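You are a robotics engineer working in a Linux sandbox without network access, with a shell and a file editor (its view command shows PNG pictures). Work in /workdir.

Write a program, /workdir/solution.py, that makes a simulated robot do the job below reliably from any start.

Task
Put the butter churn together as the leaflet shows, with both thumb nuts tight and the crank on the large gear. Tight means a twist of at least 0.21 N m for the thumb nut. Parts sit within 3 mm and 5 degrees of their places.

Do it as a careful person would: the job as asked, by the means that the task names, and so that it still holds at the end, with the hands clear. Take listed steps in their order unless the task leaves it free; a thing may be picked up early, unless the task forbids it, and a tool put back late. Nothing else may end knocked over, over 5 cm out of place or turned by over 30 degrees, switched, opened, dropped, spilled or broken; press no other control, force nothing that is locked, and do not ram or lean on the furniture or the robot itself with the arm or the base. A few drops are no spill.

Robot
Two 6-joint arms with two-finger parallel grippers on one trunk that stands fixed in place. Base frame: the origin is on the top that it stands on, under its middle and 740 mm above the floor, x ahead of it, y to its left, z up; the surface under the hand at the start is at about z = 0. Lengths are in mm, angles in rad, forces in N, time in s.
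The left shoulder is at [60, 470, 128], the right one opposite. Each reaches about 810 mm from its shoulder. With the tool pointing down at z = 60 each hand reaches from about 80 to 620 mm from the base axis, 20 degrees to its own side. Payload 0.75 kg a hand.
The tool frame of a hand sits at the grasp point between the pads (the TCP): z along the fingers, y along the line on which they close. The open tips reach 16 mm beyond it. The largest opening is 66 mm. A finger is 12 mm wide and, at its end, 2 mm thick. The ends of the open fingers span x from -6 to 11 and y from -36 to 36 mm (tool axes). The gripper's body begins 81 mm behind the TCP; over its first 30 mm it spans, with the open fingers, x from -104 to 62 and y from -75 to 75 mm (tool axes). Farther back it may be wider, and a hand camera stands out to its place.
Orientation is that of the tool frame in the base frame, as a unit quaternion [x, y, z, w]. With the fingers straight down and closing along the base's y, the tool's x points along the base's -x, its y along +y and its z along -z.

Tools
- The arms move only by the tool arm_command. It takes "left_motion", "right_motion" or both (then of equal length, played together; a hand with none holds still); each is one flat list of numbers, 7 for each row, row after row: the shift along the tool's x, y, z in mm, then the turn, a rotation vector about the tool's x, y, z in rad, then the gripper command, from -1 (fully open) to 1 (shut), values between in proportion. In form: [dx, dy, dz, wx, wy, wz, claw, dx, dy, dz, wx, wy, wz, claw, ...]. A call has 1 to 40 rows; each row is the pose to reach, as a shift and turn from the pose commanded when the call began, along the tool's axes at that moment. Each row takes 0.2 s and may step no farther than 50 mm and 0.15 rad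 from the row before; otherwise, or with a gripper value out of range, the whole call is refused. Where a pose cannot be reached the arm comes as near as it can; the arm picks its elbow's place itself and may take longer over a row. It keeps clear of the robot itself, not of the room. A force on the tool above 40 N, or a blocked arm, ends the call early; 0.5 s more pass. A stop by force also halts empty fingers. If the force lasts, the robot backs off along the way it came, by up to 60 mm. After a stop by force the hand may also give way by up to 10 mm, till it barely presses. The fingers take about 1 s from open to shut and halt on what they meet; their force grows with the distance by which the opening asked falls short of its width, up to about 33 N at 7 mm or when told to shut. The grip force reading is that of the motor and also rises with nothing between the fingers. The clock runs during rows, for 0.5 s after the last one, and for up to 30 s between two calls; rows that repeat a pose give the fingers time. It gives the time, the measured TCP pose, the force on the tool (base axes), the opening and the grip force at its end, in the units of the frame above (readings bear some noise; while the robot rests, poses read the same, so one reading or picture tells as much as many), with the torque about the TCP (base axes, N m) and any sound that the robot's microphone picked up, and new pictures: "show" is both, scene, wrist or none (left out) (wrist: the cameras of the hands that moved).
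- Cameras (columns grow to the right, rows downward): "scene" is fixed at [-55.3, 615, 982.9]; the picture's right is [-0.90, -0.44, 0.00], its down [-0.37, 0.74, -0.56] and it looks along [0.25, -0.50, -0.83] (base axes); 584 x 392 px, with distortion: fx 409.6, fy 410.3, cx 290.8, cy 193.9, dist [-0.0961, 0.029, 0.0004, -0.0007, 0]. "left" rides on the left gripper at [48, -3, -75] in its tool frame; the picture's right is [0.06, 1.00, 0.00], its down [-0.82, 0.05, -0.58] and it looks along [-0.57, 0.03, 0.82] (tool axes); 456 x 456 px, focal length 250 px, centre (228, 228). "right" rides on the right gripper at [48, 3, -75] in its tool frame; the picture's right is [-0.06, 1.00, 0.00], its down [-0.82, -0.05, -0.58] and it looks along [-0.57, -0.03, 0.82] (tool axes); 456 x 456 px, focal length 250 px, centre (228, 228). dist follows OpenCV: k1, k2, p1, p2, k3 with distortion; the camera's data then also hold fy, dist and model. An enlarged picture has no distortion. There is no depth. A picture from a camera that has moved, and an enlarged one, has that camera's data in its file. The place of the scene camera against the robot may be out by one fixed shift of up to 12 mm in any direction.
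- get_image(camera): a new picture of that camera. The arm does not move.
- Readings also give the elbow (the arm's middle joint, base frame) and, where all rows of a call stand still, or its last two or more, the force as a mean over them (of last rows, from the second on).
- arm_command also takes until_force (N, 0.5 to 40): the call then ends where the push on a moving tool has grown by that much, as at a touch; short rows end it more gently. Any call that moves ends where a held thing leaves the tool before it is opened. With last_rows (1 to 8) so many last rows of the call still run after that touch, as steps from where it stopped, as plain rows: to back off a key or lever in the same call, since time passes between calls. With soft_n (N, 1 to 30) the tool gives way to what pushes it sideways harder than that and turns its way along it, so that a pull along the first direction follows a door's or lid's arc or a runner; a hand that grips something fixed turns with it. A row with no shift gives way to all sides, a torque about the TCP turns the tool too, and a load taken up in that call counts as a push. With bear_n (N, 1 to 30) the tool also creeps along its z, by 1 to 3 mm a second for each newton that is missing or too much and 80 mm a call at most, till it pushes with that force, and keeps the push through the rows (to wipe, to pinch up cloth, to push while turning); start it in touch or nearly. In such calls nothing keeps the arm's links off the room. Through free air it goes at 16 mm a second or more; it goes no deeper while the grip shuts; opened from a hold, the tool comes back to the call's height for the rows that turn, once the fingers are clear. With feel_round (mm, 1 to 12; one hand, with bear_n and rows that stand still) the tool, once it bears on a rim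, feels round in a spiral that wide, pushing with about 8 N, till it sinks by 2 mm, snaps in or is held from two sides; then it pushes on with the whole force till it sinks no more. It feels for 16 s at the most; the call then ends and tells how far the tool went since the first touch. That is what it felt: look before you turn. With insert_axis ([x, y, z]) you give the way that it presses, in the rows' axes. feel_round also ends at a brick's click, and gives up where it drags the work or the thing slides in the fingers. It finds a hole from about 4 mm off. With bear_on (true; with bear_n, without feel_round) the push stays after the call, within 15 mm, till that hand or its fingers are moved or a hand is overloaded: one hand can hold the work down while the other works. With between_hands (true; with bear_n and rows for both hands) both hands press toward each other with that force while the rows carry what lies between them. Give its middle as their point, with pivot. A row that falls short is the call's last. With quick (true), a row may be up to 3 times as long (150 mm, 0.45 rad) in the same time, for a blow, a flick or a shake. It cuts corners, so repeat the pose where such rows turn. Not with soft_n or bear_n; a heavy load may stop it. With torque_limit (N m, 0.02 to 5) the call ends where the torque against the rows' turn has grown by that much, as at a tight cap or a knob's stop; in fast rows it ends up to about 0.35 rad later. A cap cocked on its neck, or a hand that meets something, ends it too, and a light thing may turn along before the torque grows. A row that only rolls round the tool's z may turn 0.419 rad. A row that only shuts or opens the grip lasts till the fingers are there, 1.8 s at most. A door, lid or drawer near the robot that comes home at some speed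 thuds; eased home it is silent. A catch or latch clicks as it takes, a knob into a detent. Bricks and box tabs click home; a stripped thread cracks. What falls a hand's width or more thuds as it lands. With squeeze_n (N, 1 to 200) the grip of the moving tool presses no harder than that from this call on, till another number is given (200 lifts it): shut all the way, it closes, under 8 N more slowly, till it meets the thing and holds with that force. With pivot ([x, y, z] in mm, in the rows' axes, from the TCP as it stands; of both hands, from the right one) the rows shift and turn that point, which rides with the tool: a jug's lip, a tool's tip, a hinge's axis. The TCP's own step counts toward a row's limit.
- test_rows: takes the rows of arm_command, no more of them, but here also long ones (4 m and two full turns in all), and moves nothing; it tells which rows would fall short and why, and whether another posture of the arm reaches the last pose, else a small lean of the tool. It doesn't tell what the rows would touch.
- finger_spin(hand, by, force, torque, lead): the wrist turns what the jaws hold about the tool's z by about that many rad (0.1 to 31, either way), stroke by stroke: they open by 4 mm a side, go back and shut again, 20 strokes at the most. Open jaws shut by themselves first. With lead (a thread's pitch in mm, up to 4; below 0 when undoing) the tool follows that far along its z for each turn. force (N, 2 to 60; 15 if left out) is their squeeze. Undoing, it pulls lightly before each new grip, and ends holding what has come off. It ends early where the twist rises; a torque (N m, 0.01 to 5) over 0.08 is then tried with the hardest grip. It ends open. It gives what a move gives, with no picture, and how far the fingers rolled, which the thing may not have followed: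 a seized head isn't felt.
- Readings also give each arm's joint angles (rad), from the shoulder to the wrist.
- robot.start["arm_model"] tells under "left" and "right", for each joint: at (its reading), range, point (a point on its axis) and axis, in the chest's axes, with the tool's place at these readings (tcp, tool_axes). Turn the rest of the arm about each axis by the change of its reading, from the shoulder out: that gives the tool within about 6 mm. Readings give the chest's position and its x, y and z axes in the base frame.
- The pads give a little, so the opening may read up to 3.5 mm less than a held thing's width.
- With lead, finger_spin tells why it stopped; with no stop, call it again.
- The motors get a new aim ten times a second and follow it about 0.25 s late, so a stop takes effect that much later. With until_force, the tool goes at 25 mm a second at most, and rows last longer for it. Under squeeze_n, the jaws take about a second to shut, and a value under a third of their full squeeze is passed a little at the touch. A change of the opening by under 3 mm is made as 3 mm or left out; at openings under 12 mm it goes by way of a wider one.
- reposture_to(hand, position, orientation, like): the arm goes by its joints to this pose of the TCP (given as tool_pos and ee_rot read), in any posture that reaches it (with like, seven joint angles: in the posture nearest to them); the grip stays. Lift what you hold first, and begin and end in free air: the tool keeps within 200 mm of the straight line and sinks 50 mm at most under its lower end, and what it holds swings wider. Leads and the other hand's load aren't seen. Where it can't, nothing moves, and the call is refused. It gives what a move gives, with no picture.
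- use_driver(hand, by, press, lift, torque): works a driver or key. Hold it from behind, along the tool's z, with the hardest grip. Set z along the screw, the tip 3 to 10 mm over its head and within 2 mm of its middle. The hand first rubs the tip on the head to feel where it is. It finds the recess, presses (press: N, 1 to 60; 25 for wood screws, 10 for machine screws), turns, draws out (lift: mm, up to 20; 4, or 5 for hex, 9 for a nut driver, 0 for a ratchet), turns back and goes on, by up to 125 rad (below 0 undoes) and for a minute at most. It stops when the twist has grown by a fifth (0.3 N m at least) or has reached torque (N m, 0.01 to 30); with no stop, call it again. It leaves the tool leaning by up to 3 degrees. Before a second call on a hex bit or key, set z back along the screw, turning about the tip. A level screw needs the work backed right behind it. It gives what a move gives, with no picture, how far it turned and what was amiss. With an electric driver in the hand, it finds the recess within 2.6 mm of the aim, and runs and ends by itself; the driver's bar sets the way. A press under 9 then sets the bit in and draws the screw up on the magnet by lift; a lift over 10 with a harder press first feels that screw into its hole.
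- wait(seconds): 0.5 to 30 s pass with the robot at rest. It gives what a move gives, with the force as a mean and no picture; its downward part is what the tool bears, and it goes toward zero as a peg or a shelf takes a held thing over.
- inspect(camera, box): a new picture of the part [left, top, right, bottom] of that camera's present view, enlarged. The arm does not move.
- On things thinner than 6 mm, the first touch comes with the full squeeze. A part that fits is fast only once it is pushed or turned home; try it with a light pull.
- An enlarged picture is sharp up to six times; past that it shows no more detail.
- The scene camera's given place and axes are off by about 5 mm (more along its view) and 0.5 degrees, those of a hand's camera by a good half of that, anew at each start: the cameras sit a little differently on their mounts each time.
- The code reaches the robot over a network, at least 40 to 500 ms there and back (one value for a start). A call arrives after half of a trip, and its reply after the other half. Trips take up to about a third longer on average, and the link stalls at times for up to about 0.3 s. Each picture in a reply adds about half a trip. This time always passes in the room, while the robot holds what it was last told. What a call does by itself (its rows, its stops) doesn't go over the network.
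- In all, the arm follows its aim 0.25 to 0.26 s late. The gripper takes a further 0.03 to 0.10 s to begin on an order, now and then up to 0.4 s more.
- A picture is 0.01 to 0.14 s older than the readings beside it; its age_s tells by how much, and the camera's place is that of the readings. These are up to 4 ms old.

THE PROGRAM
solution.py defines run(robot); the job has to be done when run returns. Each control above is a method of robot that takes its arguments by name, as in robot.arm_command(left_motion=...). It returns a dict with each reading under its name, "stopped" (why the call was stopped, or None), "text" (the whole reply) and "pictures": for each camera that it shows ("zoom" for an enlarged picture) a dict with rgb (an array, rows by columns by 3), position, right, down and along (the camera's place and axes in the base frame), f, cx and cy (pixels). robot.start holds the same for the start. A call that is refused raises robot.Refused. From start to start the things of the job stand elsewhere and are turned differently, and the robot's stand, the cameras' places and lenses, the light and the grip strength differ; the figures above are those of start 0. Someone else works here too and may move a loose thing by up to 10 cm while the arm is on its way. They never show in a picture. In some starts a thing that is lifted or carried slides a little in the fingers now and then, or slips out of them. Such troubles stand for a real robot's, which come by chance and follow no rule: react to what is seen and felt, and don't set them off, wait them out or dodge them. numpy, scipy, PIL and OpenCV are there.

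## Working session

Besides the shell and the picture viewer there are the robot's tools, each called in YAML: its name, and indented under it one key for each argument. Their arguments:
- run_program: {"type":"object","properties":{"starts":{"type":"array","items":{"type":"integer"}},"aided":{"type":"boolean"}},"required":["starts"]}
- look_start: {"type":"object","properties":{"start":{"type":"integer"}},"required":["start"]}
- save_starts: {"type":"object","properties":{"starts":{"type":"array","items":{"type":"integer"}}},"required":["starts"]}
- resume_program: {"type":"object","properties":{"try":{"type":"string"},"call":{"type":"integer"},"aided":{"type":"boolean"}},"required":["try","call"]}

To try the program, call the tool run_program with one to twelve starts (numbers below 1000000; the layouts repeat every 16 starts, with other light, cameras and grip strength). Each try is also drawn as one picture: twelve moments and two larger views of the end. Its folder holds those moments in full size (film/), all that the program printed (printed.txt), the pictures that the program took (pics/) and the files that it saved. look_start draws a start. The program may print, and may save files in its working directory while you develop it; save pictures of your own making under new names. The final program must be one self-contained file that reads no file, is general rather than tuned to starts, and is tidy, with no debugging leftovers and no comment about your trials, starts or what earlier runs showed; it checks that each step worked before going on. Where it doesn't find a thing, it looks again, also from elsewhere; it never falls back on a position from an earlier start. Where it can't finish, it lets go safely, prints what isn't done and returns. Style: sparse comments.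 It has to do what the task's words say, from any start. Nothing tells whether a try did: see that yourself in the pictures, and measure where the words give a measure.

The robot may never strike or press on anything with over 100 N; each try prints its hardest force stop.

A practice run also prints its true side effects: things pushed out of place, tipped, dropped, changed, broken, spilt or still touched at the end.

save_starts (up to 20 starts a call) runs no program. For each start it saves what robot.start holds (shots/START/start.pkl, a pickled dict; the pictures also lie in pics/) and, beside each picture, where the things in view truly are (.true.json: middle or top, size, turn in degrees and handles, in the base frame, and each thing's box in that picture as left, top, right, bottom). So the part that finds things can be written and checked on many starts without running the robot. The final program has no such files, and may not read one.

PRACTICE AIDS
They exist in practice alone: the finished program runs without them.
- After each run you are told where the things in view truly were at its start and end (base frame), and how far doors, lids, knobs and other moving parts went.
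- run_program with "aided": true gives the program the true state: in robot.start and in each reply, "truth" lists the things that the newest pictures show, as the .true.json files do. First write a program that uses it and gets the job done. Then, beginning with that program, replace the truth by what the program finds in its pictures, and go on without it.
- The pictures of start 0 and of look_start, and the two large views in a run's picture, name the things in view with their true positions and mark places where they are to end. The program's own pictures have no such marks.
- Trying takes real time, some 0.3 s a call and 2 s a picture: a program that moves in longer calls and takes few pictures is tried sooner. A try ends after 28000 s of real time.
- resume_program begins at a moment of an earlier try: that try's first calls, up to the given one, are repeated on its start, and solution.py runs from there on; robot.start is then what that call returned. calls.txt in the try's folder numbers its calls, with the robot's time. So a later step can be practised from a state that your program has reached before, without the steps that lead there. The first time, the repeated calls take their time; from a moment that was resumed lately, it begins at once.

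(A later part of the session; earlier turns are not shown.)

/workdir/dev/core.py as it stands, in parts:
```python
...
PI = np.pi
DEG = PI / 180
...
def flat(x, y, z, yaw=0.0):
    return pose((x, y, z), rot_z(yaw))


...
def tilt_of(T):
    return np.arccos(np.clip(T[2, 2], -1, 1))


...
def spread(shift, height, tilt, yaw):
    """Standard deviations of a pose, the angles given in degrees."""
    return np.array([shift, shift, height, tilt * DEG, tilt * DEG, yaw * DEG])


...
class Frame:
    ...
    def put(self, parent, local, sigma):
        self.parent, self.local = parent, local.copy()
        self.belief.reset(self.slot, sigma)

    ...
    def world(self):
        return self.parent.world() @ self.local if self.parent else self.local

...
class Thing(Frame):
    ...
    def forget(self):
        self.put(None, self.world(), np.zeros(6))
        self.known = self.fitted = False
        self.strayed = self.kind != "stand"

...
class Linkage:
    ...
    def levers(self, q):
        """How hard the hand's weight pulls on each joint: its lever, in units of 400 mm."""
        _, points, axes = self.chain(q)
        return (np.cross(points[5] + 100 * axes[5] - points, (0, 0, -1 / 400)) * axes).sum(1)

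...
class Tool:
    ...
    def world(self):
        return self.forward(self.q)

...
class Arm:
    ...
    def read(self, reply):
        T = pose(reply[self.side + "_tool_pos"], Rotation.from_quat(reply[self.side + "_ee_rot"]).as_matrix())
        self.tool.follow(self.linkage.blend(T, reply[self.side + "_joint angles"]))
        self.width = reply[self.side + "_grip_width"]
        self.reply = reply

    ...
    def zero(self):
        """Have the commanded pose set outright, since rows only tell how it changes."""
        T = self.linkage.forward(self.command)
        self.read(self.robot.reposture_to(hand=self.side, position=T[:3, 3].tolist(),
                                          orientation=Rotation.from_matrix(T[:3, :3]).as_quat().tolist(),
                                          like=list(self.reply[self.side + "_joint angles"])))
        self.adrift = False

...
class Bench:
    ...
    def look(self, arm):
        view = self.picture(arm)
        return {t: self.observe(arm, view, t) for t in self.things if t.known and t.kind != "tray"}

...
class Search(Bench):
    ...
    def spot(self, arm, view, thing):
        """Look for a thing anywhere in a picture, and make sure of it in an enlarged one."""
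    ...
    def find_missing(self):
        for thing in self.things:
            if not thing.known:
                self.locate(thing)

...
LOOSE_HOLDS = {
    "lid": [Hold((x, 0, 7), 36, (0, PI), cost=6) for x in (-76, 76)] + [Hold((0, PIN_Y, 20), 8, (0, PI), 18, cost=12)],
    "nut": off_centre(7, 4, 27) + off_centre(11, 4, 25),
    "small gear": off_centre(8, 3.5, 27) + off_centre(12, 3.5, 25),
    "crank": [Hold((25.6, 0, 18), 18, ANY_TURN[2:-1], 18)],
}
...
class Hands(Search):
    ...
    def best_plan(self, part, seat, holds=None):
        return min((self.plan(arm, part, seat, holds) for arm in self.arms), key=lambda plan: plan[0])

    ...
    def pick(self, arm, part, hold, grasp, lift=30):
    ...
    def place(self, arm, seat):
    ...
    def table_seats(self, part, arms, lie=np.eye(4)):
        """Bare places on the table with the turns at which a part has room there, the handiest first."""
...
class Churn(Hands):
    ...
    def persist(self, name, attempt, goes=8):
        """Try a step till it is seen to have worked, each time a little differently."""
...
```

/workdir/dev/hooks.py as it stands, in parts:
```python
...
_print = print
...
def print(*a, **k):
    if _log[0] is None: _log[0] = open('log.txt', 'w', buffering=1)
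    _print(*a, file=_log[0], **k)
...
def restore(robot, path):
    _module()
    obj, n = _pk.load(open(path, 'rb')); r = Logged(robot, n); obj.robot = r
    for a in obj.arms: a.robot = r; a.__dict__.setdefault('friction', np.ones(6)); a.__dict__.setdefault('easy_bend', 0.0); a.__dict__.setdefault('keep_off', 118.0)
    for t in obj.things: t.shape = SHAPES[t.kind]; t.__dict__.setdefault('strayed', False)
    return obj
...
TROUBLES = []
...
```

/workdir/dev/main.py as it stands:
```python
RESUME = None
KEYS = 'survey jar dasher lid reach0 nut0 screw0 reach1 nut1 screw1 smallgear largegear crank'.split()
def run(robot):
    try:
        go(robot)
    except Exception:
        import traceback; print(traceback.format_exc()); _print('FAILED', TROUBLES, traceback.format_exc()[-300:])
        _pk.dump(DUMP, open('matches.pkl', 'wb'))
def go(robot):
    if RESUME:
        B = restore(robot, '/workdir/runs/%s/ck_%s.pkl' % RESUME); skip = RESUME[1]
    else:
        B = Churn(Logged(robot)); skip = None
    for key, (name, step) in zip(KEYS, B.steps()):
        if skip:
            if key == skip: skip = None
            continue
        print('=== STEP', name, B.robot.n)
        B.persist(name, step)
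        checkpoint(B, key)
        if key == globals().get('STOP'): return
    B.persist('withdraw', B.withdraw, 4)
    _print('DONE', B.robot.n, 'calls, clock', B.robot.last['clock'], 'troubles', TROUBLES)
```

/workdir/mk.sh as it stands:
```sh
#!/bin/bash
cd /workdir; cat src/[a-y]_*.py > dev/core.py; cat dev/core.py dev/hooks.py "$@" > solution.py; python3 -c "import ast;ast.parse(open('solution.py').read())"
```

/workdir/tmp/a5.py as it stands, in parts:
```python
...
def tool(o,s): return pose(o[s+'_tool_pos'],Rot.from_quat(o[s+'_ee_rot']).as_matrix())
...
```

```bash
cd /workdir && grep -n "def restore" -A28 dev/hooks.py; cat dev/seed.py; cat tmp/t130.py
```

```text
61:def restore(robot, path):
62-    _module()
63-    obj, n = _pk.load(open(path, 'rb')); r = Logged(robot, n); obj.robot = r
64-    for a in obj.arms: a.robot = r; a.__dict__.setdefault('friction', np.ones(6)); a.__dict__.setdefault('easy_bend', 0.0); a.__dict__.setdefault('keep_off', 118.0)
65-    for t in obj.things: t.shape = SHAPES[t.kind]; t.__dict__.setdefault('strayed', False)
66-    return obj
67-def seed_truth(B):
68-    for key, t in B.robot.truth.items():
69-        if key in B.seeded: continue
70-        th = next(x for x in B.things if x.kind == NAMES[t['name']] and not x.known); B.seeded[key] = th
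71-        z = 4 if th.kind not in ('stand', 'tray') and t['foot_top_z'][0] > 2 else 0
72-        big = th.kind in ('stand', 'tray')
73-        th.put(None, flat(*t['centre'][:2], z, t['yaw'] * DEG), spread(1, .1 if big else .5, .03 if big else .5, 1)); th.known = True
74-MOVES = []
75-_follow0 = Arm.follow
76-def _follow(self, path, pace=28.0, learn=True):
77-    q0, c0, s0 = self.tool.q.copy(), self.command.copy(), self.sag.copy()
78-    r = _follow0(self, path, pace, learn)
79-    MOVES.append((self.side, self.robot.n, q0, c0, s0, np.array(path[-1]), self.command.copy(), self.tool.q.copy(), learn, self.held.kind if self.held else None, self.friction.copy(), self.reply[self.side + '_force'], self.reply[self.side + '_torque']))
80-    if VERBOSE: print('      %d want' % self.robot.n, ((path[-1] - q0) * 1000).round(0), 'miss', ((self.tool.q - path[-1]) * 1000).round(1), 'e', ((self.command - self.tool.q) * 1000).round(0))
81-    return r
82-VERBOSE = False
83-Arm.follow = _follow
84-_dip0 = Hands.dip
85-def _dip(self, arm, seat, yaw, height):
86-    o = self.offset(arm, seat, yaw); r = _dip0(self, arm, seat, yaw, height); n = self.offset(arm, seat, yaw)
87-    print('    %d dip to %.1f from' % (self.robot.n, height), o * (1, 1, 1, 57.3), 'got', n * (1, 1, 1, 57.3), )
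88-    return r
89-Hands.dip = _dip
def seeded(robot, number, stand, fitted, loose):
    now = robot.start; r = Logged(robot); r.start = _pk.load(open('/workdir/shots/%d/start.pkl' % number, 'rb'))
    B = Churn(r); r.start = now
    for a in B.arms:
        a.read(now); a.sag = -a.DROOP * a.linkage.levers(a.tool.q); a.command = a.tool.q + a.sag; a.zero()
    B.stand.put(None, flat(*stand[:2], 0, stand[2] * DEG), spread(2, .1, .03, 1)); B.stand.known = True
    for t, (x, y, z, yaw) in fitted(B):
        t.put(B.stand, inv(B.stand.world()) @ flat(x, y, z, yaw * DEG), spread(1, .5, .5, 1)); t.known = t.fitted = True
    for t, (x, y, z, yaw) in loose(B):
        t.put(None, flat(x, y, z, yaw * DEG), spread(2, 1, .5, 1)); t.known = True
    return B
def go(robot):
    B = seeded(robot, 130, (319, 11, 36), lambda B: [(B.jar, (318, 12, 16, 0)), (B.dasher, (319, 11, 22, 21)), (B.lid, (319, 10, B.LID_Z, -144)), (B.nuts[0], (250, -39, B.NUT_DOWN, -61)), (B.nuts[1], (388, 61, B.NUT_DOWN, -136))],
        lambda B: [(B.small, (300, -300, 4, -90)), (B.large, (283, -201, 4, -26)), (B.crank, (164, -254, 0, 84)), (B.things[9], (344, 330, 0, -106)), (B.things[10], (368, -290, 0, -90))])
    B.visit((330, -170), 450); B.small.forget()
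    B.persist('small', partial(B.fit, B.small, B.small_seat), globals().get('GOES', 2)); _print('DONE', TROUBLES)
```

```bash
cd /workdir && cat > tmp/t156.py <<'EOF'
def go(robot):
    B = restore(robot, '/workdir/runs/070_start156/ck_dasher.pkl')
    for a in B.arms:
        a.read(robot.start); a.opening = a.width if a.width < 64 else 66.0
        a.sag = -a.DROOP * a.linkage.levers(a.tool.q); a.command = a.tool.q + a.sag; a.zero()
    B.nuts[1].put(None, flat(336, -366, 4, 25 * DEG), spread(4, 1, .5, 3))
    B.lid.put(None, flat(170, 0, 0, -PI / 2), spread(4, 1, .5, 3)); B.lid.forget()
    B.persist('lid', B.fit_lid); _print('DONE', TROUBLES)
EOF
./mk.sh dev/main.py tmp/t156.py
```

```text
(no output)
```

resume_program:
  try: "070_start156"
  call: 200

```text
start 156: the program ran to its end; ended at 515 s after 112 calls; force stops 0; side effects: none; picture: runs/073_start156/film.png
truly, at the start (base frame, mm): churn stand middle [344.0, 41.0, 82.0], turned -53.0 degrees; churn jar middle [426.0, 279.0, 64.0], turned -86.0 degrees; churn dasher middle [295.0, 329.0, 77.0], turned -30.0 degrees; churn lid middle [427.0, -305.0, 22.0], turned -94.0 degrees; small gear middle [337.0, -313.0, 14.0], turned -92.0 degrees; large gear middle [303.0, -239.0, 22.0], turned -124.0 degrees; churn crank middle [195.0, -327.0, 22.0], turned -25.0 degrees; thumb nut middle [336.0, -363.0, 12.0], turned 86.0 degrees; grey prep tray middle [366.0, -300.0, 6.0], turned -94.0 degrees; churn leaflet middle [613.0, 30.0, 133.0], turned -90.0 degrees; teal prep tray middle [367.0, 329.0, 6.0], turned -86.0 degrees; napkin middle [326.0, -584.0, 18.0], its own corners [[304.0, -585.0, 1.0], [258.0, -657.0, 1.0], [353.0, -586.0, 1.0], [361.0, -460.0, 3.0]],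 23% lying open
truly, at the end (base frame, mm): churn stand middle [344.0, 41.0, 82.0], turned -53.0 degrees; churn jar middle [345.0, 41.0, 76.0], turned -133.0 degrees; churn dasher middle [345.0, 42.0, 95.0], turned -53.0 degrees; churn lid middle [344.0, 42.0, 148.0], turned -53.0 degrees; small gear middle [337.0, -313.0, 14.0], turned -92.0 degrees; large gear middle [303.0, -239.0, 22.0], turned -124.0 degrees; churn crank middle [195.0, -327.0, 22.0], turned -25.0 degrees; thumb nut middle [336.0, -363.0, 12.0], turned 86.0 degrees; teal prep tray middle [367.0, 329.0, 6.0], turned -86.0 degrees; churn leaflet middle [613.0, 30.0, 133.0], turned -90.0 degrees; napkin middle [326.0, -584.0, 18.0], its own corners [[304.0, -585.0, 1.0], [258.0, -657.0, 1.0], [353.0, -586.0, 1.0], [361.0, -460.0, 3.0]], 23% lying open; grey prep tray middle [366.0, -300.0, 6.0], turned -94.0 degrees
DONE ['the small gear is not where it was']
```

```bash
cd /workdir && grep -v " see " runs/073_start156/log.txt | cut -c1-150 | uniq | head -70; grep " see .* small gear" runs/073_start156/log.txt | head -20
```

```text
    138 examine lid f461 n529 q0.97 (113.8 -20.4 1.1 | -0.4 0.1 yaw -89.9)
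  138 FOUND lid (113.8 -20.4 1.3 | -0.4 0.1 yaw -89.9)
  [plan] 142 left lid cost 10.8 lean 24 yaw -90
  [plan] 142 right lid cost inf
  [plan] 142 left lid cost 8.9 lean 0 yaw -90
  [plan] 142 right lid cost 5.9 lean 12 yaw 90
  [plan] 142 right lid cost 7.1 lean 12 yaw 90
  [plan] 142 left lid cost 3.2 lean 0 yaw -60
  [plan] 142 right lid cost 7.1 lean 12 yaw 90
  [plan] 142 left lid cost 3.3 lean 0 yaw -75
  [plan] 142 right lid cost 7.1 lean 12 yaw 90
  [plan] 142 left lid cost 3.1 lean 0 yaw -60
  [plan] 142 right lid cost 7.1 lean 12 yaw 90
  [plan] 142 left lid cost 3.3 lean 0 yaw -60
  [seize] 156 w 35.4 gf 32.8 off [ 0.49 -0.25 -0.26 -0.04  0.21  0.08]
  [gauge] 158 True w 35.4 in hand (67.9 0.1 24.0 | 11.8 0.0 yaw 179.9)
  [gauge] 161 True w 35.4 in hand (67.9 -0.0 24.1 | 11.8 -0.0 yaw 179.9)
  [approach] 164 (-1.6 0.6 16.5 | 0.0 -0.2 yaw -59.8) want yaw 300
  [lower] 170 (0.3 0.2 0.6 | -0.0 -0.4 yaw -59.9)
  [plan] 174 left lid cost 3.1 lean 0 yaw -60
  [plan] 174 right lid cost 10.5 lean 36 yaw 120
  ## TROUBLE the small gear is not where it was
Could not yet lid: the small gear is not where it was
    191 examine small gear f1499 n288 q0.88 (337.5 -318.0 3.3 | -0.9 0.4 yaw 88.4)
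  191 FOUND small gear (337.5 -318.0 3.3 | -0.9 0.4 yaw 88.4)
  [plan] 195 left lid cost 3.8 lean 0 yaw -60
  [plan] 195 right lid cost 11.1 lean 36 yaw 120
  [seize] 212 w 35.4 gf 32.5 off [-0.6   0.01 -0.95  0.11 -0.41  0.37]
  [gauge] 214 True w 35.4 in hand (-63.0 -0.0 24.2 | -0.1 0.1 yaw -0.4)
  [gauge] 218 True w 35.4 in hand (-63.0 -0.1 23.9 | -0.3 0.1 yaw -0.4)
  [approach] 223 (0.7 0.3 39.8 | -0.1 0.1 yaw -0.0) want yaw 0
    226 dip to 30.3 from [ 0.11  0.29 39.95 -0.04] got [-0.81  0.37 29.82 -0.13]
    229 dip to 22.3 from [-0.1   0.18 29.85 -0.12] got [ 0.04  0.18 26.02 -0.1 ]
  [scrub] 230 r 1.0 [-0.27  0.54 22.   -0.02]
  [lower] 232 (-0.6 0.4 11.8 | -0.1 -0.4 yaw 0.0)
    233 dip to 15.3 from [-0.64  0.42 11.8   0.04] got [-0.53  0.58 12.64  0.04]
    234 dip to 17.8 from [-0.53  0.58 12.64  0.04] got [-0.34  0.87 16.88  0.13]
    237 dip to 6.8 from [-0.33  0.1  17.44  0.12] got [ 0.16 -0.04  8.29 -0.04]
  [lower] 241 (0.1 0.1 -0.0 | -0.2 -0.1 yaw 0.1)
  [sits] 245 lid True (0.2 0.0 0.1 | 0.0 0.0 yaw -0.0)
    137 see r small gear f250 n73 q0.53 m0.26 [ 0.2  -0.03 -0.85] [-0.03 -0.04 -0.04]
    180 see l small gear f250 n55 q0.44 m0.06 [ 0.07 -0.04 -1.58] [ 0.02  0.03 -0.01]
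    181 see l small gear f1499 n211 q0.16 m0.10 [ 0.15 -0.57 -0.15] [-0.18 -0.    0.03]
    201 see l small gear f250 n60 q0.87 m0.56 [-0.01 -0.03 -0.11] [-0.12  0.05 -0.01]
```

View /workdir/runs/073_start156/film.png

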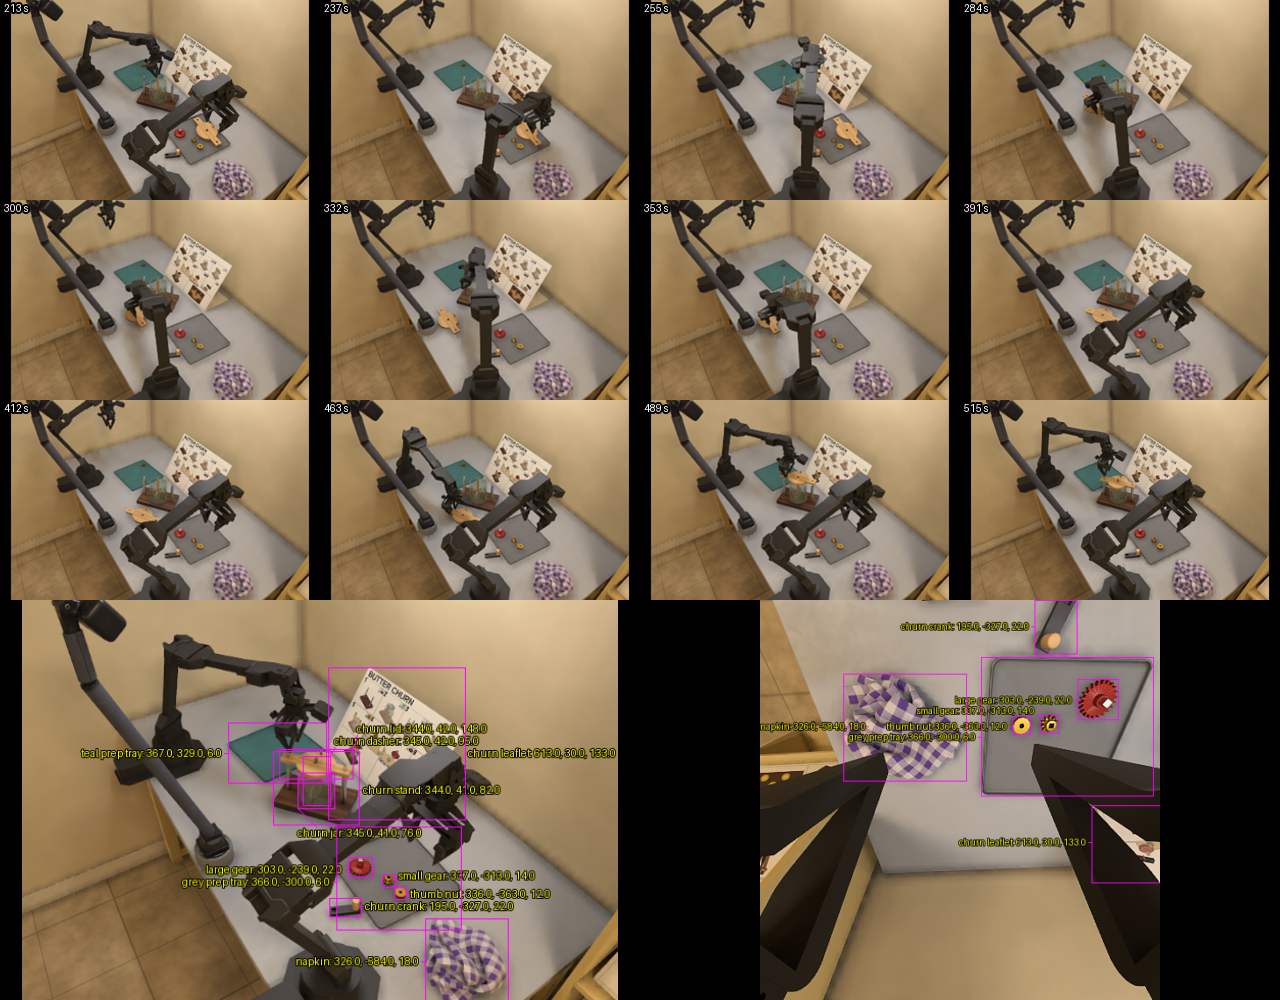

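```bash
cd /workdir && cat > tmp/t156b.py <<'EOF'
def go(robot):
    B = restore(robot, '/workdir/runs/070_start156/ck_dasher.pkl')
    for a in B.arms:
        a.read(robot.start); a.opening = a.width if a.width < 64 else 66.0
        a.sag = -a.DROOP * a.linkage.levers(a.tool.q); a.command = a.tool.q + a.sag; a.zero()
    B.nuts[1].put(None, flat(336, -366, 4, 25 * DEG), spread(4, 1, .5, 3))
    B.lid.put(None, flat(170, 0, 0, -PI / 2), spread(4, 1, .5, 3)); B.lid.forget()
    B.find_missing(); B.whim = 2
    for rep in range(2):
        pin = LOOSE_HOLDS['lid'][-1:]
        for rest in islice(B.table_seats(B.lid, B.arms), rep * 3, 30):
            cost, hold, grasp, arm = B.best_plan(B.lid, rest, pin)
            if cost < np.inf: break
        print('PIN plan', cost, arm.side, rest.spot[:2, 3])
        B.pick(arm, B.lid, hold, grasp); B.place(arm, rest); _print(B.look(arm)[B.lid], B.lid.world()[:3, 3].round(1), tilt_of(B.lid.world()) / DEG)
    _print('DONE', TROUBLES)
EOF
./mk.sh dev/main.py tmp/t156b.py
```

```text
(no output)
```

resume_program:
  try: "070_start156"
  call: 200

```text
start 156: the program ran to its end; ended at 436 s after 71 calls; force stops 0; side effects: none; picture: runs/074_start156/film.png
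truly, at the start (base frame, mm): churn stand middle [344.0, 41.0, 82.0], turned -53.0 degrees; churn jar middle [426.0, 279.0, 64.0], turned -86.0 degrees; churn dasher middle [295.0, 329.0, 77.0], turned -30.0 degrees; churn lid middle [427.0, -305.0, 22.0], turned -94.0 degrees; small gear middle [337.0, -313.0, 14.0], turned -92.0 degrees; large gear middle [303.0, -239.0, 22.0], turned -124.0 degrees; churn crank middle [195.0, -327.0, 22.0], turned -25.0 degrees; thumb nut middle [336.0, -363.0, 12.0], turned 86.0 degrees; grey prep tray middle [366.0, -300.0, 6.0], turned -94.0 degrees; churn leaflet middle [613.0, 30.0, 133.0], turned -90.0 degrees; teal prep tray middle [367.0, 329.0, 6.0], turned -86.0 degrees; napkin middle [326.0, -584.0, 18.0], its own corners [[304.0, -585.0, 1.0], [258.0, -657.0, 1.0], [353.0, -586.0, 1.0], [361.0, -460.0, 3.0]], 23% lying open
truly, at the end (base frame, mm): churn stand middle [344.0, 41.0, 82.0], turned -53.0 degrees; churn jar middle [345.0, 41.0, 76.0], turned -133.0 degrees; churn dasher middle [345.0, 42.0, 95.0], turned -53.0 degrees; churn lid middle [173.0, -27.0, 18.0], turned 135.0 degrees; small gear middle [337.0, -313.0, 14.0], turned -92.0 degrees; large gear middle [303.0, -239.0, 22.0], turned -124.0 degrees; churn crank middle [195.0, -327.0, 22.0], turned -25.0 degrees; thumb nut middle [448.0, 399.0, 12.0], turned 116.0 degrees; thumb nut middle [336.0, -363.0, 12.0], turned 86.0 degrees; grey prep tray middle [366.0, -300.0, 6.0], turned -94.0 degrees; napkin middle [326.0, -584.0, 18.0], its own corners [[304.0, -585.0, 1.0], [258.0, -657.0, 1.0], [353.0, -586.0, 1.0], [361.0, -460.0, 3.0]], 23% lying open
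True [170.4   1.4   0.5] 0.369679172695086
True [170.4 -31.4  -1.1] 0.3134004707970321
DONE []
```

```bash
cd /workdir && grep -v " see \|plan\]" runs/074_start156/log.txt | cut -c1-150 | uniq | head -40
```

```text
    138 examine lid f459 n528 q0.98 (113.8 -20.5 0.8 | -0.4 0.1 yaw -89.9)
  138 FOUND lid (113.8 -20.5 1.0 | -0.4 0.1 yaw -89.9)
PIN plan 16.391534708570237 right [170.   0.]
  [seize] 148 w 7.0 gf 33.4 off [-0.41  0.29  0.74  0.03 -0.    0.05]
  [gauge] 150 True w 7.0 in hand (-6.1 40.3 36.1 | -11.7 -0.1 yaw -179.6)
  [gauge] 155 True w 7.0 in hand (-5.8 40.6 36.1 | -11.5 0.3 yaw -179.7)
  [approach] 158 (-0.3 -0.1 15.4 | -0.3 0.2 yaw 150.1) want yaw 150
  [lower] 164 (0.5 1.3 0.6 | -0.2 -0.2 yaw 149.9)
PIN plan 15.827050735042974 left [170. -30.]
  [seize] 184 w 7.0 gf 32.8 off [ 0.35  0.11 -0.17 -0.02  0.05 -0.07]
  [gauge] 186 True w 7.0 in hand (-1.6 40.8 36.0 | 0.7 0.6 yaw 179.9)
  [gauge] 189 True w 7.0 in hand (-1.5 41.0 35.9 | 0.8 0.9 yaw 179.8)
  [approach] 194 (-0.4 -0.3 17.0 | 0.1 0.1 yaw 134.7) want yaw 135
  [lower] 200 (0.5 -1.0 -0.2 | -0.0 -0.0 yaw 134.7)
```

```bash
cd /workdir && ./mk.sh dev/main.py && (timeout 280 python3 dev/synth.py 0 10 > tmp/o1 & timeout 280 python3 dev/synth.py 10 20 > tmp/o2; wait; cat tmp/o1 tmp/o2 | cut -c1-200); cat src/*.py > solution.py; awk 'length>120' solution.py; python3 -m pyflakes solution.py 2>&1 | head; rm -rf tmp/src_075; cp -r src tmp/src_075; cp solution.py tmp/final_075.py; grep -n "#" solution.py | grep -v -- "-----"
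```

```text
0 stand 334,19,82 moved 0/0 jar l2| das l4 L12| lid r3| nut r4| nut l3| sma r5 L12| lar r4 L12| cra r8 L12 t8
1 stand 241,303,-67 moved 0/0 jar l2| das l3| lid l4 L12| nut*r l3| nut l4| sma l4 L12| lar l3| cra*r l5 t22
2 stand 328,-36,36 moved 17/12 jar l3| das l6 L24| lid r3| nut r3| drag(-18)| drag(4)| nut*l l5| sma r4| lar r4 L12| cra r7 L12 t18
3 stand 300,47,-146 moved 0/0 jar l2| das l4| lid r3| nut r3| nut l4 L12| sma r7 L12| lar r4 L12| cra r7 L12 t9
4 stand 358,-32,-117 moved 7/4 jar l3| das l6 L24| lid r3| nut r3| drag(4)| nut l4| sma r4 L12| lar r4 L12| cra*r r7 L12 t12
5 stand 324,-122,-160 moved 0/0 jar l6 L24| das*l r3| lid r3| nut r3| nut*l r4| sma r3| lar r3| cra r8 L24 t27
6 stand 276,19,175 moved 11/4 jar l2| das l4 L12| lid r4| drag(0)| nut r5 L12| nut l4 L12| sma r4 L12| lar r5 L12| cra r6 L12 t9
7 stand 314,135,-71 moved 0/0 jar l2| das l3| lid*r l3| nut r6 L24| nut l3| sma*r l3| lar l6 L24| cra*r l5 t20
8 stand 390,-16,133 moved 9/-7 jar l3| das l7 L24| lid*r l4| drag(-3)| nut r4 L12| nut l3| sma r5 L12| lar r6 L24| cra*r r10 L24 t26
9 stand 378,32,77 moved 0/0 jar l2| das l6 L24| lid r4 L12| nut r3| nut l3| sma r7 L24| lar r6 L24| cra r9 L12 t11
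10 stand 412,-29,123 moved 5/-4 jar l4 L12| das*l r6 L24| lid r7 L24| drag(4)| nut r4 L12| nut l4 L12| sma r4 L12| lar r6 L24| cra r9 L24 t25
11 stand 406,-41,-126 moved 35/21 jar l4 L12| das*l r5 L24| lid r3| nut r3| drag(-43)| drag(-21)| drag(1)| nut l4| sma r5 L12| lar r6 L24| cra r12 L24 t24
12 stand 315,48,-54 moved 6/-4 jar l2| das l3 L12| lid r7 L12| drag(4)| nut r4 L12| nut l3| sma r7 L24| lar r6 L24| cra r9 L24 t14
13 stand 329,-10,-152 moved 12/8 jar l2| das l6 L24| lid r3| nut r3| drag(-11)| nut l4 L12| sma r4 L12| lar r4 L12| cra*r l6 L12 t15
14 stand 365,86,50 moved 0/0 jar l2| das l3 L12| lid r5 L12| nut r4 L12| nut l3| sma*r l3| lar*r l3| cra*r l5 t29
15 stand 331,-50,25 moved 37/-7 jar l3| das l6 L24| lid r3| nut r3| drag(-24)| drag(-2)| nut l6 L24| sma r3| lar r3| cra r8 L12 t9
16 stand 277,45,127 moved 0/0 jar l2| das l3| lid r4 L12| nut r4| nut l3| sma r6 L12| lar r4 L12| cra r7 L12 t8
17 stand 279,221,-102 moved 0/0 jar l2| das l3| lid*r l4| nut*r l3| nut l3| sma l7 L24| lar l4| cra*r l6 t26
18 stand 301,-11,169 moved 9/-5 jar l2| das l5 L12| lid r4| drag(-1)| nut r4 L12| nut l3| sma r4| lar r3| cra r6 t7
19 stand 282,57,-68 moved 0/0 jar l2| das l3| lid r4 L12| nut r3| nut l3| sma r7 L24| lar r6 L24| cra*r l8 L12 t13
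python3.13: No module named pyflakes
324:# One finger, with y measured outward from its pad.
834:        # A quick elbow in a stretched arm would read as a great force.
936:        # The leaflet leans back just beyond the work.
947:        # Going by its readings, the robot keeps the fingertips off the arm's own column.
1474:# Good enough to move a part about the table, but not to fit it.
1701:        # The part hides its seat, so that is first seen from a little way off.
1734:        # A seat without a rim does not centre its part.
1833:    # Bringing a part to its seat.
1908:    # The seats.
1939:    # The thumb nuts.
2032:    # The steps.
```

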